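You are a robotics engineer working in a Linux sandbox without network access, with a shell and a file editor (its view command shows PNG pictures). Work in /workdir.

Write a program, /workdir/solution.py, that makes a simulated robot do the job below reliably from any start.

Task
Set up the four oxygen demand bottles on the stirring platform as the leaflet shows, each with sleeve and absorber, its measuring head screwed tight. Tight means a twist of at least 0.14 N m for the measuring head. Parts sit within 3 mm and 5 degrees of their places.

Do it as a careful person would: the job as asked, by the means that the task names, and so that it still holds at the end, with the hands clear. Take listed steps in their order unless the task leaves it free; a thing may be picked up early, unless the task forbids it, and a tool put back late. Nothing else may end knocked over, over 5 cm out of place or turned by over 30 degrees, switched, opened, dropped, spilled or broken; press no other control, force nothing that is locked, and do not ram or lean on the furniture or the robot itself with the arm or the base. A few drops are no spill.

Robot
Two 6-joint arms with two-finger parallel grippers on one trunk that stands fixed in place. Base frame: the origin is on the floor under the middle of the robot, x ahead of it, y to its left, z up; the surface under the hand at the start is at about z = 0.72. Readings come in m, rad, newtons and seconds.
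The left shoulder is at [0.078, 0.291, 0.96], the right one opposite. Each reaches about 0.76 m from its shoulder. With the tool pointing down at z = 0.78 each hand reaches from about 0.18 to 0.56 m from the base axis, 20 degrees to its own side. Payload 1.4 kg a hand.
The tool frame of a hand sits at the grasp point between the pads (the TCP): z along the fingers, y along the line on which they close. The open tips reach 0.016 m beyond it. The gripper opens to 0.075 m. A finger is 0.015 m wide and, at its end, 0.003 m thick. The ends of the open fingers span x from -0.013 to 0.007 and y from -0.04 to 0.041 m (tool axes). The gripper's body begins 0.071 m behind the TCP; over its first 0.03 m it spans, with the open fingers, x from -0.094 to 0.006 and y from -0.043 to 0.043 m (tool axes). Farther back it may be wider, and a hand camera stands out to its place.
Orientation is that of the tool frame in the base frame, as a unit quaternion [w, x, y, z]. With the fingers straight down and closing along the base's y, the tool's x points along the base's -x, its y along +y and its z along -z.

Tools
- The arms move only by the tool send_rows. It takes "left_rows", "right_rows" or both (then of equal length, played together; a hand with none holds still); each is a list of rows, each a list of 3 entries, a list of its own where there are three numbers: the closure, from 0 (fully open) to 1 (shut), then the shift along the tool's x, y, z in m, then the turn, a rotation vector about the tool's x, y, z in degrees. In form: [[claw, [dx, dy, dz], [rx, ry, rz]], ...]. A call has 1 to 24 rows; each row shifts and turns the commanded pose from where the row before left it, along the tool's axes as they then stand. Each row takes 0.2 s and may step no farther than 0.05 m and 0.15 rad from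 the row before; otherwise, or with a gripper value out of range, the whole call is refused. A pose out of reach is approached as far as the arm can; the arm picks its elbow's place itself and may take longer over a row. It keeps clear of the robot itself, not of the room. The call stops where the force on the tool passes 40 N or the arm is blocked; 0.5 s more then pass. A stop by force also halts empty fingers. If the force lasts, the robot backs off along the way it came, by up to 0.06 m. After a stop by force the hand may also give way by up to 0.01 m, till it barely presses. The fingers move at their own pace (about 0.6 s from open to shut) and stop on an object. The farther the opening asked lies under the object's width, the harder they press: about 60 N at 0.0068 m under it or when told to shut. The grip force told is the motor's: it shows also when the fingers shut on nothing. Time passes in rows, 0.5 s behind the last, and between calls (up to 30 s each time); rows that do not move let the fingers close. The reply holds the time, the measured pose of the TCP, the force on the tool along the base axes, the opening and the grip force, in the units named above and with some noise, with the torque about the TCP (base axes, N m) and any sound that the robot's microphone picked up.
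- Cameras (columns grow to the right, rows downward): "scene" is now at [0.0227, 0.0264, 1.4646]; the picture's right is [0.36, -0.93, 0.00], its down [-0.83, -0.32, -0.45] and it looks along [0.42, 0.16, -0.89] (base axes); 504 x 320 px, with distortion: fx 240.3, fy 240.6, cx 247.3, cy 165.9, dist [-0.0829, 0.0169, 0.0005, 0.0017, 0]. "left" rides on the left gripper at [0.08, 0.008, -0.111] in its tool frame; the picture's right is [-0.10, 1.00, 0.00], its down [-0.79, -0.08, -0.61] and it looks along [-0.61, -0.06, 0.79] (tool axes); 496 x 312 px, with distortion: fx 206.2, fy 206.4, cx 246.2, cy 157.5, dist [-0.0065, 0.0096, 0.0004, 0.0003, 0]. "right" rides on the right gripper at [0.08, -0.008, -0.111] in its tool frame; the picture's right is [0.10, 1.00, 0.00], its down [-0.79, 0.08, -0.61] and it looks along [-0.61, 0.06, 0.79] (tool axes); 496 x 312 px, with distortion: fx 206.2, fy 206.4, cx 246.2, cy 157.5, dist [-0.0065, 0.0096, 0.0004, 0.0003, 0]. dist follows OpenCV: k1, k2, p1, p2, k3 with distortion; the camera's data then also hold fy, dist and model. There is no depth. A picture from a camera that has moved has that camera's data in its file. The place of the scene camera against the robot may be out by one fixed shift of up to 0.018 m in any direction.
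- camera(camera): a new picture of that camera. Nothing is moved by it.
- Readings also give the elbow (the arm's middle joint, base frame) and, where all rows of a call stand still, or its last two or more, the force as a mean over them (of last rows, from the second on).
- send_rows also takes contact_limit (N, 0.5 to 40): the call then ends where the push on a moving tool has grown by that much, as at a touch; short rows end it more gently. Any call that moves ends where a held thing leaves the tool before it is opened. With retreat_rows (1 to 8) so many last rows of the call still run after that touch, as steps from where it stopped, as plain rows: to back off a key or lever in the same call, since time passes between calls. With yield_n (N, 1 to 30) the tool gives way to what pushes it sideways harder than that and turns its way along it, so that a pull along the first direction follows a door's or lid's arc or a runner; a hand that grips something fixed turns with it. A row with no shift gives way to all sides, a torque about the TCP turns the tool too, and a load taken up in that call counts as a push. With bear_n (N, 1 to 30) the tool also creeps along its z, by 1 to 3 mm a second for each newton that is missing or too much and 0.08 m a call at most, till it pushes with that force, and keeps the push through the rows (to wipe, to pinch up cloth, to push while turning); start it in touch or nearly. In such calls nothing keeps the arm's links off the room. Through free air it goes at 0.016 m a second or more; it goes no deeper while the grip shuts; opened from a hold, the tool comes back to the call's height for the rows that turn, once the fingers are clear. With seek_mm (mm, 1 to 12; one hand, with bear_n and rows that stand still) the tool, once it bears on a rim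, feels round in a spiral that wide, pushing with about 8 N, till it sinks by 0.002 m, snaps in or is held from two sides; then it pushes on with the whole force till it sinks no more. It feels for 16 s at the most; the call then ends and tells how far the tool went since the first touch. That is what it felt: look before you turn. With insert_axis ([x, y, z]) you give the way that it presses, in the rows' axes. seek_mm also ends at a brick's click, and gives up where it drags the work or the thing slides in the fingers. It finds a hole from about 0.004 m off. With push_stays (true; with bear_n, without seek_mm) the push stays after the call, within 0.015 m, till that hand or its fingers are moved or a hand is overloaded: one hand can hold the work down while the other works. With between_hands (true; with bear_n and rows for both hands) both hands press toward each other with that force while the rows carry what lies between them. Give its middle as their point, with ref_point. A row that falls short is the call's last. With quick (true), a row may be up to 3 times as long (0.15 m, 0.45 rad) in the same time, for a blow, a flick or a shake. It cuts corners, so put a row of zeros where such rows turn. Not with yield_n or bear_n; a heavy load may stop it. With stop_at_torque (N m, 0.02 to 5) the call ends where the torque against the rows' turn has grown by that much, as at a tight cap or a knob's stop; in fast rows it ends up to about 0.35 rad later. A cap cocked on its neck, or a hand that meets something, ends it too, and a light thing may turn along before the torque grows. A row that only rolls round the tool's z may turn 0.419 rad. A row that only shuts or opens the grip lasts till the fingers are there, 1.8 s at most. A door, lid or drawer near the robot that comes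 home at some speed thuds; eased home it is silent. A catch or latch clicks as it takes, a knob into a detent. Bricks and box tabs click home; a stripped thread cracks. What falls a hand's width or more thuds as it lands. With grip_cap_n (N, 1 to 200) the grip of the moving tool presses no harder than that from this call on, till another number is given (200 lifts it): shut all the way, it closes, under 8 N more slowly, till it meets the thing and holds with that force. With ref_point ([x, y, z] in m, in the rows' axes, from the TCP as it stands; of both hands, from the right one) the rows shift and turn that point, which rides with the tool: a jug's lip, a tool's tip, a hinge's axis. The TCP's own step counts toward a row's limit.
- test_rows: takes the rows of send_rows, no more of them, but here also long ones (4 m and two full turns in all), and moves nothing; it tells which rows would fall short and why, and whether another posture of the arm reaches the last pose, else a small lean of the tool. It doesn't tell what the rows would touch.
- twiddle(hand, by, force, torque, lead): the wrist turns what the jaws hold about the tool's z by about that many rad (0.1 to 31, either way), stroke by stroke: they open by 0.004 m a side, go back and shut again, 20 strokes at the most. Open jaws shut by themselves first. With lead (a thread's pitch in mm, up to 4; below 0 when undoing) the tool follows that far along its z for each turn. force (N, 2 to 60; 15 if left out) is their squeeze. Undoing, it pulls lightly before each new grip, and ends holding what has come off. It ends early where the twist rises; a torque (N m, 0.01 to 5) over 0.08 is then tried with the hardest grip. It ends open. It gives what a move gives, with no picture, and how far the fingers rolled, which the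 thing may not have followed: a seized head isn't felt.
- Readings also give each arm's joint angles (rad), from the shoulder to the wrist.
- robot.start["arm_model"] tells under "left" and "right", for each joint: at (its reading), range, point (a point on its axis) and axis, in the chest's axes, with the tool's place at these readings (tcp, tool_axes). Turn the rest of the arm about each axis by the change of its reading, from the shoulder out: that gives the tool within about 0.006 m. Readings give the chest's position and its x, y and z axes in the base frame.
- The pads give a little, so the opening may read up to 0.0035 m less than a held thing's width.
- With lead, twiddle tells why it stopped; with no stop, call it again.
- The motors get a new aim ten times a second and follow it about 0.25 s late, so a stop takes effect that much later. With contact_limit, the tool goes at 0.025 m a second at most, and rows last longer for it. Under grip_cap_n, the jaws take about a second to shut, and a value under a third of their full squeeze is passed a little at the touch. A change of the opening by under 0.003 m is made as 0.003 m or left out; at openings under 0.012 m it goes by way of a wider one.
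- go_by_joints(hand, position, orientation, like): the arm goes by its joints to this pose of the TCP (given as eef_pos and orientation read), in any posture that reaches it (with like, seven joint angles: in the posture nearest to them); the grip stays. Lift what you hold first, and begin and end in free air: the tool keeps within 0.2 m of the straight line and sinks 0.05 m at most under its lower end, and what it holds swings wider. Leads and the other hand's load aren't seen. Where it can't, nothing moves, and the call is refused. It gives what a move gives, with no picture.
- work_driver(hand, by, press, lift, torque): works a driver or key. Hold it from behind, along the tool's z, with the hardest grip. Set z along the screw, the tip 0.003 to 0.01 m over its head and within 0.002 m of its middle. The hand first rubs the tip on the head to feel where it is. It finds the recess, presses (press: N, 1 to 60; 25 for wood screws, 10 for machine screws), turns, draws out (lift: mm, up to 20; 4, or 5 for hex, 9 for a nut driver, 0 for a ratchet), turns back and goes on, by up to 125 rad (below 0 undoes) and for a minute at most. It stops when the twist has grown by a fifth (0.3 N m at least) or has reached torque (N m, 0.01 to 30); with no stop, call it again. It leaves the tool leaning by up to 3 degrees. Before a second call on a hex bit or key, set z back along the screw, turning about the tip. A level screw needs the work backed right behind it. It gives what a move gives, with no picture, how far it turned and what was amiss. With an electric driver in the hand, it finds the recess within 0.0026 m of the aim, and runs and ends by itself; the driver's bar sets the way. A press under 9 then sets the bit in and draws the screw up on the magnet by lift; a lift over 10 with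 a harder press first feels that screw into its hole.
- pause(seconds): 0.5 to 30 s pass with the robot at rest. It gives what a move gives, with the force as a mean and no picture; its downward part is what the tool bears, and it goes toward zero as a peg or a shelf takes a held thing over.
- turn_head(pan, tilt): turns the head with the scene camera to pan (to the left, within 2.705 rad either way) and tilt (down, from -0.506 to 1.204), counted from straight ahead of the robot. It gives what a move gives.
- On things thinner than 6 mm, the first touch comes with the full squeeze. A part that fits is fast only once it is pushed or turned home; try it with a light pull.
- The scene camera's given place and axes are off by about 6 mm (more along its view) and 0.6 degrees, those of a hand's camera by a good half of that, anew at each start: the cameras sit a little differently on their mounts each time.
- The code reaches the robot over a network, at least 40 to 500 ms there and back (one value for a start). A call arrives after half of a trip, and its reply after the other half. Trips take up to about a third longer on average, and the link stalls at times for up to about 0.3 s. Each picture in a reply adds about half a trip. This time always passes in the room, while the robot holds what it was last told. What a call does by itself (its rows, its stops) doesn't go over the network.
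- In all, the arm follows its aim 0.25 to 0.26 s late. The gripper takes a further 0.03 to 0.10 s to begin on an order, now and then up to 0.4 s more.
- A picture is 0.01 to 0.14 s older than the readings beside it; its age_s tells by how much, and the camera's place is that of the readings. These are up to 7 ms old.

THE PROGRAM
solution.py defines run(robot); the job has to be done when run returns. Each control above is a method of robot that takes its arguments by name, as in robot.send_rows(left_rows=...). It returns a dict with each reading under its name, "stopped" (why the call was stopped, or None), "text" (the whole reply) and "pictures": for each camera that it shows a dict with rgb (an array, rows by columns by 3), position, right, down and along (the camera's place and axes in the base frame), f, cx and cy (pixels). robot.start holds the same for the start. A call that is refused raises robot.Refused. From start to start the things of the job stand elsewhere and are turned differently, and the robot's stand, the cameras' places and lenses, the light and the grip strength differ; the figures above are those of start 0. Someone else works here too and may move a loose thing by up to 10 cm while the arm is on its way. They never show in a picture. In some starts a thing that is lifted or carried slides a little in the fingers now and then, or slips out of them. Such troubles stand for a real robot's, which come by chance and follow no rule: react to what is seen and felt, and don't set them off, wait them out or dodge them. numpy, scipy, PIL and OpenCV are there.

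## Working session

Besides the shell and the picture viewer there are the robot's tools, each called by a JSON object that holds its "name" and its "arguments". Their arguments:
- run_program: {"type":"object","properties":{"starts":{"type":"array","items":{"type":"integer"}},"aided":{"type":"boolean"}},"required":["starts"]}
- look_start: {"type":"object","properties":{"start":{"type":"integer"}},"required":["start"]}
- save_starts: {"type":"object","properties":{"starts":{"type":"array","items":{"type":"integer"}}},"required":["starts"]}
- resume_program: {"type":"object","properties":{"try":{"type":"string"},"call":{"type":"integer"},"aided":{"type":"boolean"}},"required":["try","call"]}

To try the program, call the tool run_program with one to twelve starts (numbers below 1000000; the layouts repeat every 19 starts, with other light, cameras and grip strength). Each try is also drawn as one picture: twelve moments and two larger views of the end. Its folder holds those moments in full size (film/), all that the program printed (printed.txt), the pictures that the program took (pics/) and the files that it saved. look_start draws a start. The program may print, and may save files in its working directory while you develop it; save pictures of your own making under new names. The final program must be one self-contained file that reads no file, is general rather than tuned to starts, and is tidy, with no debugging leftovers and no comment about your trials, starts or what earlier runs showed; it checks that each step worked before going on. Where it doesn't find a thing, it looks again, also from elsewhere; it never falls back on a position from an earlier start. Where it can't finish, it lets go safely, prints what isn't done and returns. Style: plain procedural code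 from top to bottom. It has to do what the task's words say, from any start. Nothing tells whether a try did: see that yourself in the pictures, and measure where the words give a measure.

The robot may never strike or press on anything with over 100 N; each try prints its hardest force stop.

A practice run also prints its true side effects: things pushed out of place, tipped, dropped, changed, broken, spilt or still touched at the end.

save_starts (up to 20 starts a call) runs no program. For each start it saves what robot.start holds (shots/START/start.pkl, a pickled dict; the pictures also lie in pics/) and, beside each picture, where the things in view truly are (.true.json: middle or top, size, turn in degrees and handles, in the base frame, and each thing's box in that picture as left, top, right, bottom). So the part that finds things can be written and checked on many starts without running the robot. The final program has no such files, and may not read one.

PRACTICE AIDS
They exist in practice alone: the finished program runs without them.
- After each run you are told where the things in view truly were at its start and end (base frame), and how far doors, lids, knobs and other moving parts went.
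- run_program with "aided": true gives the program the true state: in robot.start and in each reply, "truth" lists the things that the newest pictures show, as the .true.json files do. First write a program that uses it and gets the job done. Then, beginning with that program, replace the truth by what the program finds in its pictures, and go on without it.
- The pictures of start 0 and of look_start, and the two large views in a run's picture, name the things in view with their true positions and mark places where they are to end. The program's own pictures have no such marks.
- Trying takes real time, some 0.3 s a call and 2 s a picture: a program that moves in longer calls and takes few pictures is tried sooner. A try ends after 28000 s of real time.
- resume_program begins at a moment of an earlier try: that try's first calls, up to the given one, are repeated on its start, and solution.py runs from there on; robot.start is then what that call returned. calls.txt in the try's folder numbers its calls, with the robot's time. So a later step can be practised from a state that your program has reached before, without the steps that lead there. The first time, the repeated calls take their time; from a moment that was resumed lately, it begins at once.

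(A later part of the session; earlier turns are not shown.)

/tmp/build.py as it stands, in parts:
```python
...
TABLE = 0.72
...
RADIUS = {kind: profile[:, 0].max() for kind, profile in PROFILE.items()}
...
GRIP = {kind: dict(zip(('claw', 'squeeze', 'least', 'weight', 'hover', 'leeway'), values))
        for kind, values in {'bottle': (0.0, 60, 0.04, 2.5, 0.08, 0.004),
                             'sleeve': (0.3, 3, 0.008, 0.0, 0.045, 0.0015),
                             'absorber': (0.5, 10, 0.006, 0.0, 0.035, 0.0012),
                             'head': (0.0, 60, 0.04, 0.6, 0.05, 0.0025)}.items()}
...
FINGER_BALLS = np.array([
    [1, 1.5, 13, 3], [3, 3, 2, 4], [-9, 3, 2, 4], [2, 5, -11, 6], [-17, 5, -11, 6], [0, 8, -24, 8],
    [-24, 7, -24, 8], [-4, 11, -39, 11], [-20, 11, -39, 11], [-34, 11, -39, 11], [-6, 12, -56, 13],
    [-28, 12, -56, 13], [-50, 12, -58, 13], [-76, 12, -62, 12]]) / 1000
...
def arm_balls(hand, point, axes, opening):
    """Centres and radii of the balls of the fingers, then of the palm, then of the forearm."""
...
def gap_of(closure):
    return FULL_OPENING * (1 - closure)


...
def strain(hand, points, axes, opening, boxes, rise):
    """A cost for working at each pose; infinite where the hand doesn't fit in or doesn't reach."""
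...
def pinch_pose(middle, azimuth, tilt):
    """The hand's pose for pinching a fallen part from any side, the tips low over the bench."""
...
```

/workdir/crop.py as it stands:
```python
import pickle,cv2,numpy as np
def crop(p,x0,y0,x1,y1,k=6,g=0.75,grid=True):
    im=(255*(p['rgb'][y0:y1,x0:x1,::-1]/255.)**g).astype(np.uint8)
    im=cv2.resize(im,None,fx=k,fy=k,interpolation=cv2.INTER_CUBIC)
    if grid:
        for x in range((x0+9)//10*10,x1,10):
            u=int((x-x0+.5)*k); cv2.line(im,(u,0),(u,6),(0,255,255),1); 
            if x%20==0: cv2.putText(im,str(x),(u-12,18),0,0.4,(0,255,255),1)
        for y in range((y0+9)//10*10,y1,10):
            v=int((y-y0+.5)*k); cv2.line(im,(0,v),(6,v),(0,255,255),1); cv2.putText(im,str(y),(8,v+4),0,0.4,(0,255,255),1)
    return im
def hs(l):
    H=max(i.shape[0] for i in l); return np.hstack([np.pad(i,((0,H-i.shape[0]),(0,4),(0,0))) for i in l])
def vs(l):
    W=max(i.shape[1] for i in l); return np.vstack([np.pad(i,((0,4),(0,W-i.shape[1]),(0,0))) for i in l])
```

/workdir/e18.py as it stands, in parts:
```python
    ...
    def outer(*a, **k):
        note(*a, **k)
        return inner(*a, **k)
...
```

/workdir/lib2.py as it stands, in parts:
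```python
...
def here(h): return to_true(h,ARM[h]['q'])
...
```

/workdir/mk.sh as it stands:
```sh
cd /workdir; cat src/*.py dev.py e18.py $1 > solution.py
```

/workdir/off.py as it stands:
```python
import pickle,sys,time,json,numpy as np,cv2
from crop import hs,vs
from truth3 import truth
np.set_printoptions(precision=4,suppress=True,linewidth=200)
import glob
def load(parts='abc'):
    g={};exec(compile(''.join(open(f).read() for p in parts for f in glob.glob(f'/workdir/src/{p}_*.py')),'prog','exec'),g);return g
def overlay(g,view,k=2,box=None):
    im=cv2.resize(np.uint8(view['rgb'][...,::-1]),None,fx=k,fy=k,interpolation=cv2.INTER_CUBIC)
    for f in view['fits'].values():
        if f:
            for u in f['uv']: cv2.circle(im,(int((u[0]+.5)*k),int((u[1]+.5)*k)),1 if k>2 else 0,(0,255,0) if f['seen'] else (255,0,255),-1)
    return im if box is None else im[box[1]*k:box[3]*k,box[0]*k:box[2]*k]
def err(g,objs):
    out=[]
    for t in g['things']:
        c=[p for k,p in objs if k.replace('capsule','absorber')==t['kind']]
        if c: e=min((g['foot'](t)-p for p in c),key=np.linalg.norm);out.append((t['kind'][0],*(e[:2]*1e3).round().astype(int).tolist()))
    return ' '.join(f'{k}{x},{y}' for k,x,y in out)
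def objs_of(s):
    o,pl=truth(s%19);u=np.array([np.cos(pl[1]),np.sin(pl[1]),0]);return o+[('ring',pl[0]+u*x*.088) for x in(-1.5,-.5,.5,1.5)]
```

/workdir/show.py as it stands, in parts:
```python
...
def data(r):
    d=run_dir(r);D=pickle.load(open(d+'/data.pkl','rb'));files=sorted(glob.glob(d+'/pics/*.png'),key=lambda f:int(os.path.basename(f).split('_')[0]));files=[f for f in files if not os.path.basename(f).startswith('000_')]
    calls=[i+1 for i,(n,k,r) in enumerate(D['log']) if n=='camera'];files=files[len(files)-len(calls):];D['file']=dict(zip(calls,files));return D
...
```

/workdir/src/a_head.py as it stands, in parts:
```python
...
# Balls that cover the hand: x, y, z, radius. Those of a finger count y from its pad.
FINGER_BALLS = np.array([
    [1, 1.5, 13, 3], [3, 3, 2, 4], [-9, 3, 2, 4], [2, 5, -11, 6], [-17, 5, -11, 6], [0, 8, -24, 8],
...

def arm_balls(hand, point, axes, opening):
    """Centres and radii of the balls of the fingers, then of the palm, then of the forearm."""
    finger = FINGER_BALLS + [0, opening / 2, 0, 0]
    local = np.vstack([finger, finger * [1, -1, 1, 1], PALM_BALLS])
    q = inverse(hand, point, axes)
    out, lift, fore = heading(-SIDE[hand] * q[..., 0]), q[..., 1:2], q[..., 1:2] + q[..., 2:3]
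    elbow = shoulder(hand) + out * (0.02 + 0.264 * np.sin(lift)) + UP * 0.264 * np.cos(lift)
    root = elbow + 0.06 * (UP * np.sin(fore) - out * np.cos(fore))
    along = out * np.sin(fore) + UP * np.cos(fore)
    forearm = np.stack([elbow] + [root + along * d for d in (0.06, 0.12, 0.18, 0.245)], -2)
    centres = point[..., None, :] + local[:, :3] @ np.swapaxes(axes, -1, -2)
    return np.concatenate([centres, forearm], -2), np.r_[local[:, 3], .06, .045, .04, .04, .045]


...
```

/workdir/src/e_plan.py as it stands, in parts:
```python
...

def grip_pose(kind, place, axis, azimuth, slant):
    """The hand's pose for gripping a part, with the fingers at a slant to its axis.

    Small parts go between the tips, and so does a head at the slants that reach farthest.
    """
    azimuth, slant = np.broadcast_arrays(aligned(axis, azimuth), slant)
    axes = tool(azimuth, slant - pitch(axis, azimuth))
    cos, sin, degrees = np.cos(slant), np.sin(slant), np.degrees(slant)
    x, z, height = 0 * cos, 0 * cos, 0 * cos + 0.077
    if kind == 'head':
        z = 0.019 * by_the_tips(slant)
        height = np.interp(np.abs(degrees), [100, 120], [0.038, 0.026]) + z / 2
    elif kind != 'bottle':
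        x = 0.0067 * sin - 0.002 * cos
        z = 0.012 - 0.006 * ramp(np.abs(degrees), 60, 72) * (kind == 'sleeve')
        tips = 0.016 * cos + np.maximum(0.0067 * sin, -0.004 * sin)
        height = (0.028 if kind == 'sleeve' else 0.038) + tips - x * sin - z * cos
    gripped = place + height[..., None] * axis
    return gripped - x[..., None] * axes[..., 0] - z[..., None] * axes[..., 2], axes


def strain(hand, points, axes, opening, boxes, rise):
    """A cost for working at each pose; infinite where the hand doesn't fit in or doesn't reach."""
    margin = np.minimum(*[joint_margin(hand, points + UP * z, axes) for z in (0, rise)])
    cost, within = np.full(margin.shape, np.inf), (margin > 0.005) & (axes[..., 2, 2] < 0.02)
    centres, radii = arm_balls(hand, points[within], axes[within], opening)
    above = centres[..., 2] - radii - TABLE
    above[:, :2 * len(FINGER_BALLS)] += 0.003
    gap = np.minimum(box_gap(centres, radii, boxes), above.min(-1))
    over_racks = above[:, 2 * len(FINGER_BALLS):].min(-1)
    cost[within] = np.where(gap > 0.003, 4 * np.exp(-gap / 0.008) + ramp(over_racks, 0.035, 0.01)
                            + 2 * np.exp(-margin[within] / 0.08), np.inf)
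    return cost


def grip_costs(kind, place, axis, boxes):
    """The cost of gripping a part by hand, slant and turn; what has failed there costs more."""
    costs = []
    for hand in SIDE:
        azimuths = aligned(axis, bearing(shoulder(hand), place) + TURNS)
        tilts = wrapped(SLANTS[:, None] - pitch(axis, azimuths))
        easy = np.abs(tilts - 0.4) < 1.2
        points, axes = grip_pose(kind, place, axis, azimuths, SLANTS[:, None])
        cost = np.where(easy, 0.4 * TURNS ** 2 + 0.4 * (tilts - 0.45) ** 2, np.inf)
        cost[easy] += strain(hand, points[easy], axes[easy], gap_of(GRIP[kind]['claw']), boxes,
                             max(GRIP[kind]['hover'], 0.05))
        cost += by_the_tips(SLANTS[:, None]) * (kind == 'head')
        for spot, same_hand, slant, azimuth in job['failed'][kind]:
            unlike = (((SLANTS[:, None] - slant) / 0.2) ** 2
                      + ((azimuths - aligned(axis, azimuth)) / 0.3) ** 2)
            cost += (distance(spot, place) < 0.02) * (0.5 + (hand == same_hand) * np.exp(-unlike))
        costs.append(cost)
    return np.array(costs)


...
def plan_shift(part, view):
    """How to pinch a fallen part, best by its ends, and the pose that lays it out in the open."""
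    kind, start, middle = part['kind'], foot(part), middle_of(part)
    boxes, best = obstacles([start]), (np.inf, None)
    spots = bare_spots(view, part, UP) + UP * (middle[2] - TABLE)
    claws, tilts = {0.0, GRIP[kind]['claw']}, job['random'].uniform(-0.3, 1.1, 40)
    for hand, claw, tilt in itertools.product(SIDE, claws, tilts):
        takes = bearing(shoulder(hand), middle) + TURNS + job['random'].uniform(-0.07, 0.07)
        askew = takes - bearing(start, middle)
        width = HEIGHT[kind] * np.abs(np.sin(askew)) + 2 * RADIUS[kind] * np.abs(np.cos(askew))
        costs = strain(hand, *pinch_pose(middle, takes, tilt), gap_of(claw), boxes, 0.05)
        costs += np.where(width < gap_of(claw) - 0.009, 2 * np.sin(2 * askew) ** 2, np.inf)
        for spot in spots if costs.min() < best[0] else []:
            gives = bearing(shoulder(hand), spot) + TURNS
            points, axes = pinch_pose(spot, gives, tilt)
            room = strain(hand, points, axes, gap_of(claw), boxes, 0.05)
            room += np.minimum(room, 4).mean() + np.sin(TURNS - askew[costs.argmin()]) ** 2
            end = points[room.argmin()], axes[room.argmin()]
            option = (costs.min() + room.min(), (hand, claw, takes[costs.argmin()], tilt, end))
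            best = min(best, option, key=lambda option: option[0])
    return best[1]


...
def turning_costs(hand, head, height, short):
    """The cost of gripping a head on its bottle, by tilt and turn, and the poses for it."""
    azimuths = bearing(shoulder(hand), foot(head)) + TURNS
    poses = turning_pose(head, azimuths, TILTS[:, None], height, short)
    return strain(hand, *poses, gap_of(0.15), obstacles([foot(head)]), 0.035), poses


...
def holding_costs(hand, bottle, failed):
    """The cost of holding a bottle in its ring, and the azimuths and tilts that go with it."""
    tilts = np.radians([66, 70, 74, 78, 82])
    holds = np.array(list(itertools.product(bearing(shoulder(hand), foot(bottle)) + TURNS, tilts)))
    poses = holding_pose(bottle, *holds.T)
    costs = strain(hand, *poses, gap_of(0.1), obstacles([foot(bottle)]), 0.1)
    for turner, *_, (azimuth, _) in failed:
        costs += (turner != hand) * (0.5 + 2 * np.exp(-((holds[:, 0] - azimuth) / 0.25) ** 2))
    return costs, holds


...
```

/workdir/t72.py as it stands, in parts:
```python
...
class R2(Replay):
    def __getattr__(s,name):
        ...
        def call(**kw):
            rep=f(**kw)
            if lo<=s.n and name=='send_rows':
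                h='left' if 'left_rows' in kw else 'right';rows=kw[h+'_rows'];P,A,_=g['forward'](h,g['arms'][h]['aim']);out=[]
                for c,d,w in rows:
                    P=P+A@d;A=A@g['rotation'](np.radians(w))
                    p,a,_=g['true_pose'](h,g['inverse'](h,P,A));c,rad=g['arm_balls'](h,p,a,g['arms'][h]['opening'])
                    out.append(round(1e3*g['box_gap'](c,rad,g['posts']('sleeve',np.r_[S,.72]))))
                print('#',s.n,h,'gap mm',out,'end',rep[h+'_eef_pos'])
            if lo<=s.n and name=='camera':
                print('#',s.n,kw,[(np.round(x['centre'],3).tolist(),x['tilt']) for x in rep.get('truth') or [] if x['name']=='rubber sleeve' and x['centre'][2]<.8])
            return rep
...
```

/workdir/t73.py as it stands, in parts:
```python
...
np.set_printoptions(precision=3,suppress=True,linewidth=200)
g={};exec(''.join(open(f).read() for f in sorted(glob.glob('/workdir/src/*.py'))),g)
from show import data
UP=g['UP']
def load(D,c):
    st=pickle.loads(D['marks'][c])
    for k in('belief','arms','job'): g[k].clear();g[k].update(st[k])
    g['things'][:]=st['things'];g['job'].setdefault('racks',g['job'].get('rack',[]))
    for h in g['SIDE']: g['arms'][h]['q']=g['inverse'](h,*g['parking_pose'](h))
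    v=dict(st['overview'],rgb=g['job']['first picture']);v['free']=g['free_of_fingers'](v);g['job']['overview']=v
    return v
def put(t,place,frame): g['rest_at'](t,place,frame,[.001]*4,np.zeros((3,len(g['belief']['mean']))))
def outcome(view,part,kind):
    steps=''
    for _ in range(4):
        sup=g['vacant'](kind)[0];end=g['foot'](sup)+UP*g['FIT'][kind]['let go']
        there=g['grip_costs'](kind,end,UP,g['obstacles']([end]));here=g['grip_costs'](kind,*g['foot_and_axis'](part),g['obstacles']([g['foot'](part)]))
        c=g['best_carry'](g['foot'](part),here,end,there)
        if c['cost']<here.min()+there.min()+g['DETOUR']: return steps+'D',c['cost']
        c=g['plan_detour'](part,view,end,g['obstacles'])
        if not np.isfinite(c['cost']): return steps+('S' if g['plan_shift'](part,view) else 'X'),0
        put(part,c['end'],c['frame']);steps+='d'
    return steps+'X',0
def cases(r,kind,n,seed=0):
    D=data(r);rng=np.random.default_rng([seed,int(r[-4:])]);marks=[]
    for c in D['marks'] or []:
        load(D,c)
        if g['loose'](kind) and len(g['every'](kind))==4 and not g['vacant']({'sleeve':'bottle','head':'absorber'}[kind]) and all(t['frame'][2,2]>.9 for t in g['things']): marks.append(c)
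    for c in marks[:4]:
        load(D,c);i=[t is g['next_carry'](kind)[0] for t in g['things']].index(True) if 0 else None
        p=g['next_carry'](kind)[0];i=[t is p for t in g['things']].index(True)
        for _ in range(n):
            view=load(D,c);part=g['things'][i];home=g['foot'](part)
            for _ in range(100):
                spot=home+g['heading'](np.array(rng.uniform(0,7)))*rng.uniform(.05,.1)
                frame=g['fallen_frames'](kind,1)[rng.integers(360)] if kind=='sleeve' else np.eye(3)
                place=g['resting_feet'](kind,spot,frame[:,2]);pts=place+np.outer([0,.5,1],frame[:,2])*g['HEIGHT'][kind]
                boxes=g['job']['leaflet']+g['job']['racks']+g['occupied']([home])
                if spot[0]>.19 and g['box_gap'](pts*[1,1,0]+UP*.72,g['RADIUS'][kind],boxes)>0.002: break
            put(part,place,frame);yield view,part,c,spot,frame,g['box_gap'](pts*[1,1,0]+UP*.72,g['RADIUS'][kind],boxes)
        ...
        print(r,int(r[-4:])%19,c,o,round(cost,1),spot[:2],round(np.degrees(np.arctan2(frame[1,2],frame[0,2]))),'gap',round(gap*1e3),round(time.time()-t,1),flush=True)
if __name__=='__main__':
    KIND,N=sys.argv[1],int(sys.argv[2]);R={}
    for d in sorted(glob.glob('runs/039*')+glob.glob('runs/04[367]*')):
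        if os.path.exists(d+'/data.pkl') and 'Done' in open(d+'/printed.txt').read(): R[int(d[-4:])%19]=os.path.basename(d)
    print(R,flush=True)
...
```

```bash
cd /workdir; cat > t74.py <<'E'
"""Planning only: the room that the chosen grips have with the fingers open and closed."""
from t73 import *
def gaps(kind,place,axis,hand,az,slant):
    p,a=g['grip_pose'](kind,place,axis,np.array(az),np.array(slant));boxes=g['obstacles']([place]);n=2*len(g['FINGER_BALLS']);out=[]
    for o in (g['gap_of'](g['GRIP'][kind]['claw']),g['GRIP'][kind]['least']):
        c,r=g['arm_balls'](hand,p,a,o);out.append(round(1e3*g['box_gap'](c[:n],r[:n],boxes)))
    return out
def report(r,tag,kind,part,sup,c):
    if not np.isfinite(c['cost']): print(r,tag,kind,'none',flush=True);return
    a=gaps(kind,*g['foot_and_axis'](part),c['hand'],c['take'],c['slant']);b=gaps(kind,c['end'],UP,c['hand'],c['give'],c['slant'])
    print(r,tag,kind,c['hand'],round(np.degrees(c['slant'])),round(np.degrees(c['take'])),round(c['cost'],2),'direct' if c['direct'] else 'detour','take',*a,'give',*b,flush=True)
def one(r):
    D=data(r);rng=np.random.default_rng(int(r[-4:]));seen=set()
    for c in D['marks']:
        load(D,c)
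        if any(t['hand'] for t in g['things']) or any(len(g['every'](k))<4 for k in g['KINDS']): continue
        kind=next((k for k in('bottle','sleeve','absorber','head') if g['loose'](k)),None)
        if not kind or (kind,len(g['loose'](kind))) in seen or not g['vacant'](kind): continue
        seen.add((kind,len(g['loose'](kind))))
        part,sup,carry=g['next_carry'](kind);report(r,'plain',kind,part,sup,carry);i=[t is part for t in g['things']].index(True)
        for k in range({'sleeve':6,'head':2}.get(kind,0)):
            load(D,c);part=g['things'][i];home=g['foot'](part)
            for _ in range(100):
                spot=home+g['heading'](np.array(rng.uniform(0,7)))*rng.uniform(.04,.1)
                frame=g['fallen_frames'](kind,1)[rng.integers(360)] if kind=='sleeve' and k%2 else np.eye(3)
                place=g['resting_feet'](kind,spot,frame[:,2]);pts=place+np.outer([0,.5,1],frame[:,2])*g['HEIGHT'][kind]
                if spot[0]>.19 and g['box_gap'](pts*[1,1,0]+UP*.72,g['RADIUS'][kind],g['job']['leaflet']+g['job']['racks']+g['occupied']([home]))>0.002: break
            put(part,place,frame);sup=g['vacant'](kind)[0];end=g['foot'](sup)+UP*g['FIT'][kind]['let go']
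            there=g['grip_costs'](kind,end,UP,g['obstacles']([end]));here=g['grip_costs'](kind,*g['foot_and_axis'](part),g['obstacles']([g['foot'](part)]))
            cc=g['best_carry'](g['foot'](part),here,end,there);cc['direct']=cc['cost']<here.min()+there.min()+g['DETOUR']
            report(r,f'moved{k}' if frame[2,2]>.9 else f'fallen{k}',kind,part,sup,cc)
if __name__=='__main__':
    R={}
    for d in sorted(glob.glob('runs/039*')+glob.glob('runs/04[367]*')):
        if os.path.exists(d+'/data.pkl') and 'Done' in open(d+'/printed.txt').read(): R[int(d[-4:])%19]=os.path.basename(d)
    print(len(R),flush=True)
    from multiprocessing import Pool
    Pool(2).map(one,list(R.values()),1)
E
time python3 t74.py > t74_old.txt; wc -l t74_old.txt; head -3 t74_old.txt
awk '$9=="take"{n[$2~/plain/?"plain":"moved"]++; if($11<6&&$11<$10-1 || $14<6&&$14<$13-1){print; b[$2~/plain/?"plain":"moved"]++}} END{for(k in n)print k,n[k],b[k]+0}' t74_old.txt
```

```text
913 t74_old.txt
19
043_start5707 plain bottle left 28 26 0.01 direct take 63 76 give 54 60
043_start5705 plain bottle left 28 56 0.01 direct take 126 142 give 54 60
043_start5707 fallen3 sleeve right 64 39 1.55 direct take 11 -6 give 47 63
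043_start5713 moved4 sleeve right 36 62 1.31 direct take 13 4 give 46 50
043_start5714 fallen1 sleeve left 64 12 1.95 direct take 9 3 give 33 52
043_start5714 fallen5 sleeve left 68 -28 2.28 direct take 7 -4 give 35 55
046_start5723 fallen1 sleeve left -44 3 5.03 direct take 7 3 give 11 32
046_start5727 fallen3 sleeve left -40 32 5.48 detour take 88 95 give 12 4
046_start5729 fallen3 sleeve left -40 38 6.38 detour take 56 56 give 5 3
046_start5735 fallen5 sleeve left -40 0 6.17 detour take 73 76 give 6 3
046_start5736 fallen5 sleeve left -40 -8 6.02 detour take 45 60 give 9 3
047_start5758 fallen3 sleeve left -40 60 6.52 detour take 5 23 give 11 3
plain 304 0
moved 505 10
real	2m38.933s
user	4m11.766s
sys	0m54.147s
```

```bash
cd /workdir; cp -r src src_048; python3 - <<'E'
import glob
def sub(old,new):
    hits=[f for f in glob.glob('src/*.py') if old in open(f).read()]
    assert len(hits)==1 and open(hits[0]).read().count(old)==1,(old,hits)
    s=open(hits[0]).read();open(hits[0],'w').write(s.replace(old,new))
sub('''def arm_balls(hand, point, axes, opening):
    """Centres and radii of the balls of the fingers, then of the palm, then of the forearm."""
    finger = FINGER_BALLS + [0, opening / 2, 0, 0]
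''','''def arm_balls(hand, point, axes, *openings):
    """Centres and radii of the balls of the fingers at each opening, the palm and the forearm."""
    finger = np.vstack([FINGER_BALLS + [0, opening / 2, 0, 0] for opening in openings])
''')
sub('''def strain(hand, points, axes, opening, boxes, rise):''','''def strain(hand, points, axes, openings, boxes, rise):''')
sub('''    centres, radii = arm_balls(hand, points[within], axes[within], opening)
    above = centres[..., 2] - radii - TABLE
    above[:, :2 * len(FINGER_BALLS)] += 0.003
''','''    centres, radii = arm_balls(hand, points[within], axes[within], *openings)
    above, fingers = centres[..., 2] - radii - TABLE, 2 * len(FINGER_BALLS) * len(openings)
    above[:, :fingers] += 0.003
''')
sub('''above[:, 2 * len(FINGER_BALLS):].min(-1)''','''above[:, fingers:].min(-1)''')
sub('''what has failed there costs more."""
    costs = []
''','''what has failed there costs more."""
    costs, openings = [], [gap_of(GRIP[kind]['claw']), GRIP[kind]['least']]
''')
sub('''axes[easy], gap_of(GRIP[kind]['claw']), boxes,''','''axes[easy], openings, boxes,''')
sub('''        costs = strain(hand, *pinch_pose(middle, takes, tilt), gap_of(claw), boxes, 0.05)
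''','''        openings = [gap_of(claw), 2 * RADIUS[kind]]
        costs = strain(hand, *pinch_pose(middle, takes, tilt), openings, boxes, 0.05)
''')
sub('''room = strain(hand, points, axes, gap_of(claw), boxes, 0.05)''','''room = strain(hand, points, axes, openings, boxes, 0.05)''')
sub('''strain(hand, *poses, gap_of(0.15), obstacles''','''strain(hand, *poses, [gap_of(0.15)], obstacles''')
sub('''strain(hand, *poses, gap_of(0.1), obstacles''','''strain(hand, *poses, [gap_of(0.1)], obstacles''')
E
diff -r src_048 src; cat src/*.py | awk 'length>100' | wc -l; grep -n "strain\|arm_balls" dev.py e18.py sim.py off.py
time python3 t74.py > t74_new.txt
python3 - <<'E'
import collections
def rd(f):
    d=collections.defaultdict(list)
    for l in open(f):
        w=l.split()
        if len(w)>3: d[w[0]].append(w)
    return d
o,n=rd('/workdir/t74_old.txt'),rd('/workdir/t74_new.txt');c=collections.Counter()
for r in o:
    assert len(o[r])==len(n[r])
    for a,b in zip(o[r],n[r]):
        k='plain' if a[1]=='plain' else 'moved';c[k]+=1
        if a[3:6]!=b[3:6] or a[7:]!=b[7:]:
            c[k+' changed']+=1;print(' '.join(a),'->',' '.join(b[3:]))
print(c)
E
```

```text
diff -r src_048/a_head.py src/a_head.py
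214,216c214,216
< def arm_balls(hand, point, axes, opening):
<     """Centres and radii of the balls of the fingers, then of the palm, then of the forearm."""
<     finger = FINGER_BALLS + [0, opening / 2, 0, 0]
---
> def arm_balls(hand, point, axes, *openings):
>     """Centres and radii of the balls of the fingers at each opening, the palm and the forearm."""
>     finger = np.vstack([FINGER_BALLS + [0, opening / 2, 0, 0] for opening in openings])
diff -r src_048/e_plan.py src/e_plan.py
38c38
< def strain(hand, points, axes, opening, boxes, rise):
---
> def strain(hand, points, axes, openings, boxes, rise):
42,44c42,44
<     centres, radii = arm_balls(hand, points[within], axes[within], opening)
<     above = centres[..., 2] - radii - TABLE
<     above[:, :2 * len(FINGER_BALLS)] += 0.003
---
>     centres, radii = arm_balls(hand, points[within], axes[within], *openings)
>     above, fingers = centres[..., 2] - radii - TABLE, 2 * len(FINGER_BALLS) * len(openings)
>     above[:, :fingers] += 0.003
46c46
<     over_racks = above[:, 2 * len(FINGER_BALLS):].min(-1)
---
>     over_racks = above[:, fingers:].min(-1)
54c54
<     costs = []
---
>     costs, openings = [], [gap_of(GRIP[kind]['claw']), GRIP[kind]['least']]
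61c61
<         cost[easy] += strain(hand, points[easy], axes[easy], gap_of(GRIP[kind]['claw']), boxes,
---
>         cost[easy] += strain(hand, points[easy], axes[easy], openings, boxes,
179c179,180
<         costs = strain(hand, *pinch_pose(middle, takes, tilt), gap_of(claw), boxes, 0.05)
---
>         openings = [gap_of(claw), 2 * RADIUS[kind]]
>         costs = strain(hand, *pinch_pose(middle, takes, tilt), openings, boxes, 0.05)
184c185
<             room = strain(hand, points, axes, gap_of(claw), boxes, 0.05)
---
>             room = strain(hand, points, axes, openings, boxes, 0.05)
246c247
<     return strain(hand, *poses, gap_of(0.15), obstacles([foot(head)]), 0.035), poses
---
>     return strain(hand, *poses, [gap_of(0.15)], obstacles([foot(head)]), 0.035), poses
287c288
<     costs = strain(hand, *poses, gap_of(0.1), obstacles([foot(bottle)]), 0.1)
---
>     costs = strain(hand, *poses, [gap_of(0.1)], obstacles([foot(bottle)]), 0.1)
0
sim.py:60:        P,A,_=forward(h,q);c,r=G['arm_balls'](h,P,A,a['open']);g='left' if h=='right' else 'right'
sim.py:63:              'arm':G['ball_gap'](c,r,*G['arm_balls'](g,*forward(g,s.arm[g]['q'])[:2],s.arm[g]['open']))}
sim.py:127:                for x,r in zip(*G['arm_balls'](h,P,A,a['open'])):
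043_start5707 moved2 sleeve right 32 97 1.14 direct take 15 13 give 50 64 -> right 28 89 1.22 direct take 13 15 give 49 63
043_start5707 fallen3 sleeve right 64 39 1.55 direct take 11 -6 give 47 63 -> right 80 39 2.11 direct take 21 13 give 45 60
043_start5707 fallen5 sleeve left -36 19 4.28 direct take 78 85 give 14 10 -> left -32 19 4.49 direct take 79 86 give 20 18
043_start5707 moved0 head left 36 -65 0.27 direct take 31 24 give 32 48 -> left 36 -73 0.31 direct take 37 28 give 32 48
043_start5705 moved1 head left 36 3 1.0 direct take 25 29 give 30 28 -> left 36 3 1.01 direct take 25 29 give 24 24
043_start5711 plain bottle left 28 5 0.13 direct take 109 120 give 38 36 -> left 28 5 0.13 direct take 109 120 give 32 35
043_start5713 moved4 sleeve right 36 62 1.31 direct take 13 4 give 46 50 -> left 36 -89 1.48 direct take 12 14 give 39 58
043_start5713 moved2 sleeve left 36 -25 0.51 direct take 22 16 give 40 61 -> left 40 -17 0.73 direct take 19 16 give 41 61
043_start5714 fallen1 sleeve left 64 12 1.95 direct take 9 3 give 33 52 -> left 68 12 2.29 direct take 13 7 give 35 55
043_start5714 fallen5 sleeve left 68 -28 2.28 direct take 7 -4 give 35 55 -> left 76 -28 2.77 direct take 5 8 give 33 53
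043_start5714 fallen3 sleeve left -36 -3 3.82 direct take 33 49 give 17 11 -> left -32 -3 4.12 direct take 31 46 give 23 18
043_start5714 plain absorber right 40 63 0.39 direct take 20 18 give 47 55 -> right 40 62 0.39 direct take 20 20 give 47 55
043_start5714 moved0 head right 36 6 0.32 direct take 26 25 give 38 40 -> right 40 6 0.32 direct take 27 27 give 39 41
043_start5715 moved2 sleeve left 32 -27 0.33 direct take 29 19 give 44 59 -> left 28 -11 0.53 direct take 21 18 give 44 60
046_start5719 moved4 sleeve left 32 -5 0.32 direct take 22 13 give 42 61 -> left 28 -5 0.79 direct take 23 14 give 41 60
046_start5719 plain head left 28 -59 0.26 direct take 71 66 give 31 47 -> left 32 -43 0.3 direct take 50 48 give 30 47
046_start5719 moved0 head left 28 -54 0.25 direct take 53 69 give 31 47 -> left 56 -67 1.51 direct take 124 122 give 30 47
046_start5719 moved1 head left 28 -53 0.25 direct take 36 53 give 31 47 -> left 36 -63 0.29 direct take 54 56 give 30 47
046_start5722 moved2 sleeve left 40 -38 0.33 direct take 23 18 give 42 55 -> left 44 -38 0.51 direct take 23 19 give 40 53
046_start5723 fallen1 sleeve left -44 3 5.03 direct take 7 3 give 11 32 -> none
046_start5723 moved2 sleeve left 20 23 0.22 direct take 26 18 give 45 58 -> left 16 23 0.5 direct take 27 19 give 43 57
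046_start5723 moved4 sleeve left 24 -39 0.2 direct take 31 23 give 46 59 -> left 24 -31 0.32 direct take 25 23 give 46 59
046_start5723 moved0 head right 36 64 0.81 direct take 23 17 give 36 39 -> right 36 72 1.01 direct take 29 21 give 36 39
046_start5723 plain head right 24 11 0.3 direct take 41 57 give 38 37 -> right 32 11 0.24 direct take 69 74 give 35 38
046_start5723 moved0 head right 32 11 0.24 direct take 27 43 give 35 38 -> right 32 11 0.24 direct take 48 59 give 35 38
046_start5723 moved1 head right 32 6 0.25 direct take 60 76 give 35 38 -> right 32 7 0.24 direct take 84 97 give 35 38
046_start5725 moved4 sleeve left 36 -21 0.34 direct take 22 13 give 41 56 -> left 36 -5 0.84 direct take 17 15 give 41 56
046_start5725 plain sleeve left 28 -12 0.1 direct take 33 30 give 40 62 -> left 32 -12 0.11 direct take 33 37 give 40 62
046_start5727 moved0 sleeve left 16 13 0.68 direct take 19 14 give 45 63 -> left 16 5 0.85 direct take 23 15 give 45 63
046_start5727 fallen5 sleeve left 64 35 1.72 direct take 20 7 give 35 54 -> left 68 35 2.04 direct take 24 12 give 36 57
046_start5729 plain sleeve right 28 74 0.11 direct take 33 28 give 47 64 -> right 24 66 0.15 direct take 30 27 give 47 63
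046_start5729 fallen3 sleeve left -40 38 6.38 detour take 56 56 give 5 3 -> left -40 38 6.5 detour take 56 56 give 5 21
046_start5729 plain head left 32 -73 0.53 direct take 21 17 give 32 31 -> left 32 -65 0.55 direct take 20 21 give 32 31
046_start5729 moved0 head left 28 -80 0.42 direct take 24 25 give 35 34 -> left 28 -80 0.43 direct take 24 25 give 29 30
046_start5729 plain head right 28 22 0.32 direct take 28 24 give 32 35 -> right 28 14 0.36 direct take 29 25 give 32 35
046_start5729 moved0 head right 28 29 0.34 direct take 25 23 give 32 35 -> right 28 37 0.35 direct take 30 26 give 32 35
046_start5736 moved2 sleeve right 24 97 0.56 direct take 18 16 give 48 63 -> right 20 89 0.69 direct take 15 16 give 47 63
046_start5736 moved4 sleeve right 32 52 0.46 direct take 21 12 give 41 51 -> right 44 52 0.95 direct take 21 15 give 35 44
046_start5736 fallen1 sleeve left -36 5 4.14 direct take 11 31 give 15 11 -> left -32 5 4.27 direct take 11 32 give 18 18
046_start5736 fallen5 sleeve left -40 -8 6.02 detour take 45 60 give 9 3 -> left -40 -8 7.24 detour take 45 60 give 4 12
046_start5736 moved0 head left 28 -66 0.25 direct take 27 23 give 32 48 -> left 28 -74 0.27 direct take 31 26 give 32 48
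046_start5736 moved0 head right 40 64 0.53 direct take 28 21 give 38 41 -> right 40 72 0.66 direct take 34 26 give 38 41
046_start5737 moved0 head left 52 -42 1.7 direct take 95 101 give 14 12 -> left 52 -42 1.88 direct take 95 101 give 20 34
046_start5737 moved1 head left 52 -31 1.5 direct take 94 100 give 14 12 -> left 52 -31 1.68 direct take 94 100 give 20 34
047_start5758 moved0 sleeve left -28 47 2.4 direct take 21 22 give 28 24 -> left -24 55 2.42 direct take 17 22 give 32 31
047_start5758 fallen3 sleeve left -40 60 6.52 detour take 5 23 give 11 3 -> none
047_start5759 moved1 head left 40 -96 0.47 direct take 28 25 give 31 47 -> left 40 -88 0.51 direct take 23 23 give 31 47
047_start5766 plain absorber right 48 50 0.5 direct take 20 15 give 45 57 -> right 44 47 0.58 direct take 20 20 give 46 58
047_start5766 plain head left 40 -70 0.31 direct take 28 25 give 32 47 -> left 40 -78 0.35 direct take 33 28 give 32 47
047_start5750 moved2 sleeve left 24 28 0.09 direct take 33 26 give 43 60 -> left 24 20 0.17 direct take 35 27 give 43 60
047_start5750 fallen1 sleeve left -36 48 4.13 direct take 65 85 give 17 10 -> left -32 48 4.61 direct take 65 85 give 22 17
047_start5750 fallen3 sleeve left -36 40 4.02 direct take 128 150 give 17 10 -> left -32 40 4.41 direct take 127 149 give 22 17
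047_start5750 moved0 head left 20 -144 1.17 direct take 23 17 give 31 48 -> left 16 -144 1.35 direct take 24 19 give 31 48
Counter({'moved': 608, 'plain': 304, 'moved changed': 43, 'plain changed': 10})
real	3m38.290s
user	5m56.687s
sys	1m3.786s
```

```bash
cd /workdir; ls t73*; (timeout 560 python3 t73.py sleeve 2 > t73_new.txt; awk 'NR>1{c[$4]++} END{for(k in c)print k,c[k]}' t73_new.txt; grep " d*X " t73_new.txt)
```

```text
t73.log
t73.py
D 40
S 10
X 3
dD 33
043_start5713 13 189 X 0 [0.1965 0.2243] 6 gap 31 0.7
046_start5723 4 181 X 0 [0.2027 0.0663] 19 gap 65 0.8
046_start5723 4 181 X 0 [0.2016 0.0871] -29 gap 69 0.8
```

```bash
cd /workdir; sh mk.sh; timeout 500 python3 sim.py 3 2>&1 | tail -8; cat src/*.py > solution.py; cp solution.py solution_051.py; python3 -m py_compile solution.py && echo ok; diff solution.py solution_048.py | grep -c '^<'
```

```text
== 3
Not done: the head at [0.52 0.18] is not known to be tight; the head at [0.52 0.18] is no longer seen on its bottle; the head at [ 0.52 -0.08] is not known to be tight; the head at [ 0.52 -0.08] is no longer seen on its bottle; the head at [0.52 0.01] is not known to be tight; the head at [0.52 0.09] is not known to be tight; the head at [0.52 0.09] is no longer seen on its bottle
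calls 1170 cpu 84
4 3 4 0 {'thing': (-0.019, 912), 'body': (0.025, 867), 'table': (0.022, 525), 'arm': (0.015, 1101)} 1534
ok
15
```

```bash
cd /workdir; cat src_048/*.py dev.py e18.py > solution.py; grep -n "solution\|src/" sim.py off.py | head; timeout 250 python3 sim.py 3 2>&1 | tail -4; cp solution_051.py solution.py; sed -n 1,140p sim.py | cut -c1-200
```

```text
sim.py:135:    src=open('/workdir/solution.py').read()
sim.py:137:        os.makedirs(f'/tmp/sim{n}',exist_ok=True);os.chdir(f'/tmp/sim{n}');g={};exec(compile(src,'/workdir/solution.py','exec'),g);s=Sim(n);print('==',n);g['run'](s);print(*s.verdict().values(),s.worst,round(s.t))
off.py:7:    g={};exec(compile(''.join(open(f).read() for p in parts for f in glob.glob(f'/workdir/src/{p}_*.py')),'prog','exec'),g);return g
== 3
Not done: the head at [0.52 0.18] is not known to be tight; the head at [0.52 0.18] is no longer seen on its bottle; the head at [ 0.52 -0.08] is not known to be tight; the head at [ 0.52 -0.08] is no longer seen on its bottle; the head at [0.52 0.01] is not known to be tight; the head at [0.52 0.09] is not known to be tight; the head at [0.52 0.09] is no longer seen on its bottle
calls 1170 cpu 76
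4 3 4 0 {'thing': (-0.019, 912), 'body': (0.025, 867), 'table': (0.022, 525), 'arm': (0.015, 1101)} 1534
"""Offline stand-in: perfect arms, crude pictures, crude grasping."""
import os;os.environ['OMP_NUM_THREADS']=os.environ['OPENBLAS_NUM_THREADS']='1'
from off import *
from scipy.spatial.transform import Rotation as Rot
G=load('a');forward,inverse,heading,UP,PROFILE=[G[k] for k in('forward','inverse','heading','UP','PROFILE')]
COL={'ring':(205,205,195),'bottle':(55,35,25),'sleeve':(120,45,35),'head':(215,212,200),'absorber':(215,215,205)}
WIDTH={'bottle':.055,'sleeve':.0164,'absorber':.011,'head':.051}
class Sim:
    class Refused(Exception): pass
    def __init__(s,n):
        s.start=pickle.load(open(f'/workdir/shots/{n%19}/start.pkl','rb'));s.t=0;s.calls=0;s.hook=None;s.worst={}
        s.objs=[{'kind':k.replace('capsule','absorber'),'p':np.array(p),'R':np.eye(3),'hand':None,'turn':0} for k,p in objs_of(n)]
        for o in s.objs:
            if o['kind']=='ring': o['p'][2]=0.748
        s.pl=truth(n%19)[1];rng=np.random.default_rng(n)
        extra=json.load(open('/workdir/extra.json')).get(str(n%19),{}) if os.path.exists('/workdir/extra.json') else {}
        for k,p in extra.get('things',[]): s.objs.append({'kind':k,'p':np.array([*p,.72]),'R':np.eye(3),'hand':None,'turn':0})
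        for k,y in(('head',-.2),('bottle',.5)):
            while sum(o['kind']==k for o in s.objs)<4:
                p=np.array([rng.uniform(.25,.6),y+rng.uniform(-.15,.15),.72])
                if min(np.linalg.norm((p-o['p'])[:2]) for o in s.objs)>.095: s.objs.append({'kind':k,'p':p,'R':np.eye(3),'hand':None,'turn':0})
        a=s.pl[1]%np.pi;s.leaf=extra.get('leaflet') or [*(s.pl[0]+heading(a-np.pi/2)*.24)[:2],a]
        s.arm={}
        for h in('left','right'):
            q=np.delete(s.start[h+'_joint angles'],2);P,A,_=forward(h,q);pic=s.start['pictures'][h]
            s.arm[h]={'q':q,'cmd':(P,A),'open':.075,'T':0,'mount':((pic['position']-P)@A,A.T@np.array([pic['right'],pic['down'],pic['along']]).T)}
        s.scene=dict(s.start['pictures']['scene']);s.start=dict(s.start,**s.reply());s.start['pictures']={c:s.render(c) for c in('scene','left','right')}
    def reply(s,text=''):
        s.calls+=1;r={'stopped':None,'text':text,'pictures':{},'time_s':s.t}
        for h,a in s.arm.items():
            r.update({h+'_joint angles':np.insert(a['q'],2,0).round(3).tolist(),h+'_eef_pos':forward(h,a['q'])[0].round(4).tolist(),h+'_opening':a['open'],h+'_grasp_force':40.*any(o['hand']==h for o i
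        return r
    def floor(s,o):
        z=0.72+0.007*(o['kind']=='absorber')
        for b in s.objs:
            d=np.hypot(*(o['p']-b['p'])[:2]);k=(o['kind'],b['kind'])
            S={('bottle','ring'):(0,.004,.014),('sleeve','bottle'):(.091,.004,.125),('absorber','sleeve'):(.004,.0018,.046),('head','bottle'):(.119-min(o['turn'],4*np.pi)/(4*np.pi)*.008,.0035,.128)}.g
            if S and d<.02 and not b['hand']: z=max(z,b['p'][2]+(S[0] if d<S[1] else S[2]))
        return z
    def put(s,h,P,A):
        a=s.arm[h];a['cmd']=(P,A);o=next((o for o in s.objs if o['hand']==h),None);q=inverse(h,P,A)
        w=2.5*(o['kind']=='bottle')+.6*(o['kind']=='head') if o else 0;Jz=forward(h,a['q'])[2][2]/G['STIFFNESS'];F=G['FRICTION']*1.15;aim=q
        def at(f): x=aim-Jz*(w-f);return np.clip(a['q'],x-F,x+F)
        q=at(0)
        if o:
            z0=s.floor(o);old=o['R'],o['p'];on=o['kind']=='head' and .85<old[1][2]<.8675
            def zf(f): P,A,_=forward(h,at(f));return (P+A@o['rel'][0])[2]
            f=0
            if zf(0)<z0 and old[1][2]>z0-.002:
                lo,hi=0,40
                for _ in range(12): f=(lo+hi)/2;lo,hi=(f,hi) if zf(f)<z0 else (lo,f)
            q=at(f);P,A,_=forward(h,q);o['p'],o['R']=P+A@o['rel'][0],A@o['rel'][1]
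            if o['kind']=='bottle' and any(b['kind']=='head' and np.hypot(*(b['p']-old[1])[:2])<.01 for b in s.objs): o['R'],o['p']=old
            if on and (f>0 or o['turn']>.5):
                o['turn']-=Rot.from_matrix(o['R']@old[0].T).as_rotvec()[2];a['T']=float(np.clip((o['turn']-4*np.pi)*16,0,2.5));o['R']=Rot.from_rotvec([0,0,Rot.from_matrix(o['R']).as_rotvec()[2]]).as_m
                if not any(b['hand'] and b['kind']=='bottle' for b in s.objs): o['turn']=min(o['turn'],4*np.pi+.1*(f>18));a['T']=.1
                o['p']=old[1].copy();o['p'][2]=s.floor(o)
        a['q']=q;s.t+=.2
        if s.hook: s.hook(s,h,o)
        P,A,_=forward(h,q);c,r=G['arm_balls'](h,P,A,a['open']);g='left' if h=='right' else 'right'
        far=[b for b in s.objs if not b['hand'] and np.hypot(*(b['p']-P)[:2])>.03]
        gaps={'thing':G['box_gap'](c,r,[[*b['p'][:2],0,0,0,G['RADIUS'][b['kind']]*(.6 if b['kind']=='bottle' and k else 1),b['p'][2]+(G['HEIGHT'][b['kind']] if k else min(.09,G['HEIGHT'][b['kind']]))]
              'arm':G['ball_gap'](c,r,*G['arm_balls'](g,*forward(g,s.arm[g]['q'])[:2],s.arm[g]['open']))}
        for k,v in gaps.items(): s.worst[k]=min(s.worst.get(k,(1,0)),(round(float(v),3),s.calls))
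    def let_go(s,o):
        o['hand']=None;o['R']=np.eye(3);o['p'][2]=s.floor(o)
    def send_rows(s,left_rows=None,right_rows=None,**kw):
        for h,rows in(('left',left_rows),('right',right_rows)):
            assert rows is None or 1<=len(rows)<=24
            for c,d,w in rows or []:
                a=s.arm[h];assert np.linalg.norm(d)<=.05 and np.linalg.norm(w)<=8.59,(d,w);P,A=a['cmd'];s.put(h,P+A@d,A@Rot.from_rotvec(w,degrees=True).as_matrix())
                P,A,_=forward(h,a['q']);o=next((o for o in s.objs if o['hand']==h),None)
                if c<.75:
                    if o: s.let_go(o)
                    a['open']=.075*(1-c);a['T']=0
                elif not o:
                    tip=P+A[:,2]*.014;near=[b for b in s.objs if b['kind']!='ring' and np.hypot(*(b['p']-tip)[:2])<.015 and 0<tip[2]-b['p'][2]<G['HEIGHT'][b['kind']]+.004]
                    if near and a['open']>0:
                        o=max(near,key=lambda b:WIDTH[b['kind']] if b['kind']!='bottle' else 0.001)
                        if o['p'][2]<.74: o['p']=o['p']-A[:,1]*((o['p']-P)@A[:,1])
                        o['hand']=h;o['rel']=((o['p']-P)@A,A.T@o['R']);a['open']=WIDTH[o['kind']]
                    else: a['open']=0.
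        return s.reply()
    def go_by_joints(s,hand,position,orientation,like=None): s.put(hand,np.array(position),Rot.from_quat(np.roll(orientation,-1)).as_matrix());return s.reply()
    def turn_head(s,pan,tilt):
        al=heading(np.float64(pan))*np.cos(tilt)-UP*np.sin(tilt);r=heading(np.float64(pan-np.pi/2));s.scene.update(along=al,right=r,down=np.cross(al,r));return s.reply()
    def pause(s,seconds): return s.reply()
    def camera(s,camera): s.calls+=1;return {'pictures':{camera:s.render(camera)},'text':'','stopped':None}
    def render(s,c):
        if c=='scene': p=dict(s.scene);E=np.array(p['position']);X=np.array([p['right'],p['down'],p['along']]).T
        else:
            p=dict(pickle.load(open('/workdir/shots/0/start.pkl','rb'))['pictures'][c]) if not hasattr(s,'pp') or c not in s.pp else dict(s.pp[c]);s.pp=getattr(s,'pp',{})|{c:p}
            P,A,_=forward(c,s.arm[c]['q']);E=P+A@s.arm[c]['mount'][0];X=A@s.arm[c]['mount'][1];p=dict(p,position=E,right=X[:,0],down=X[:,1],along=X[:,2])
        p['dist']=[0]*5;H,W=p['rgb'].shape[:2];K=3;im=np.full((H*K,W*K,3),(160,160,152),np.uint8)
        def uv(x):
            l=(np.reshape(x,(-1,3))-E)@X
            if l[:,2].min()<.01: return None
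            return np.round(((np.c_[p['f']*l[:,0]/l[:,2]+p['cx'],p['fy']*l[:,1]/l[:,2]+p['cy']]+.5)*K-.5).clip(-2e4,2e4)*16).astype(np.int32)
        def hull(x,col):
            u=uv(x)
            if u is not None: cv2.fillConvexPoly(im,cv2.convexHull(u),col,8,4)
        def box(c,a,l,w,z0,z1,col): hull([np.r_[c[:2],z]+heading(np.float64(a))*l*i+heading(np.float64(a+np.pi/2))*w*j for i in(-1,1) for j in(-1,1) for z in(z0,z1)],col)
        a=s.leaf[2];hull([np.r_[s.leaf[:2],.72]+heading(np.float64(a))*i*.21+(UP+.3*heading(np.float64(a-np.pi/2)))*z for i in(-1,1) for z in(0,.27)],(215,210,195))
        box(s.pl[0],s.pl[1],.185,.055,.72,.748,(55,95,95));C=heading(np.arange(40)*np.pi/20);items=[]
        for o in s.objs:
            if o['kind']=='ring':
                o_,i_=uv([o['p']+C*.0351+UP*z for z in(0,.014)]),uv(o['p']+C*.0307+UP*.014)
                if o_ is not None:
                    m=im.copy();cv2.fillConvexPoly(im,cv2.convexHull(o_),COL['ring'],8,4);k=np.zeros(im.shape[:2],np.uint8);k2=k.copy();cv2.fillConvexPoly(k,cv2.convexHull(i_),1,8,4);cv2.fillConvexPol
                continue
            pr=PROFILE[o['kind']];top=pr[:,1].argmax()
            for (r0,z0),(r1,z1) in zip(pr[1:top],pr[2:top+1]):
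                lo=z0
                if o['kind']=='absorber' and not o['hand'] and o['p'][2]<.73: lo=max(z0,.016)
                for b in s.objs:
                    if (o['kind'],b['kind']) in(('sleeve','bottle'),('absorber','sleeve')) and np.hypot(*(o['p']-b['p'])[:2])<.004: lo=max(lo,b['p'][2]+G['HEIGHT'][b['kind']]-o['p'][2])
                if z1>=lo: items.append((-round(np.hypot(*(o['p']-E)[:2])/.02),-abs(o['p'][2]+z1-E[2]),o['p']+np.vstack([C*r0+UP*lo,C*r1+UP*z1])@o['R'].T,(35,35,35) if o['kind']=='head' and z1<.0171 e
        for it in sorted(items,key=lambda i:i[:2]): hull(*it[2:])
        if c=='scene': box(np.array([.11,0]),0,.045,.43,.86,.86,(70,68,68))
        for h,a in s.arm.items():
            P,A,_=forward(h,a['q'])
            if h==c:
                for k in(1,-1):
                    u=uv(P+((np.vstack([[[-0.06,0.025,-0.065],[0.0067,0.025,-0.06]],G['FINGER']])+[0,a['open']/2,0])*[1,k,1])@A.T)
                    if u is not None: cv2.fillPoly(im,[u],(30,30,32),8,4)
            else:
                for x,r in zip(*G['arm_balls'](h,P,A,a['open'])):
                    u=uv(x)
                    if u is not None: cv2.circle(im,tuple(u[0].tolist()),int(16*K*p['f']*r/np.linalg.norm(x-E)),(30,30,32),-1,8,4)
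        p['rgb']=cv2.GaussianBlur(cv2.resize(im,(W,H),interpolation=cv2.INTER_AREA),(0,0),.6);return p
    def verdict(s):
        want={'bottle':.748,'sleeve':.839,'absorber':.843,'head':.859}
        return {k:sum(o['kind']==k and abs(o['p'][2]-z)<.002 and (k!='head' or o['turn']>4*np.pi+.03) for o in s.objs) for k,z in want.items()}
if __name__=='__main__':
    src=open('/workdir/solution.py').read()
    for n in map(int,sys.argv[1:]):
        os.makedirs(f'/tmp/sim{n}',exist_ok=True);os.chdir(f'/tmp/sim{n}');g={};exec(compile(src,'/workdir/solution.py','exec'),g);s=Sim(n);print('==',n);g['run'](s);print(*s.verdict().values(),s.wors
```

```bash
cd /workdir; cat src/*.py | cmp - solution.py && echo clean; ls runs | grep -c "start95"
```

```text
clean
0
```

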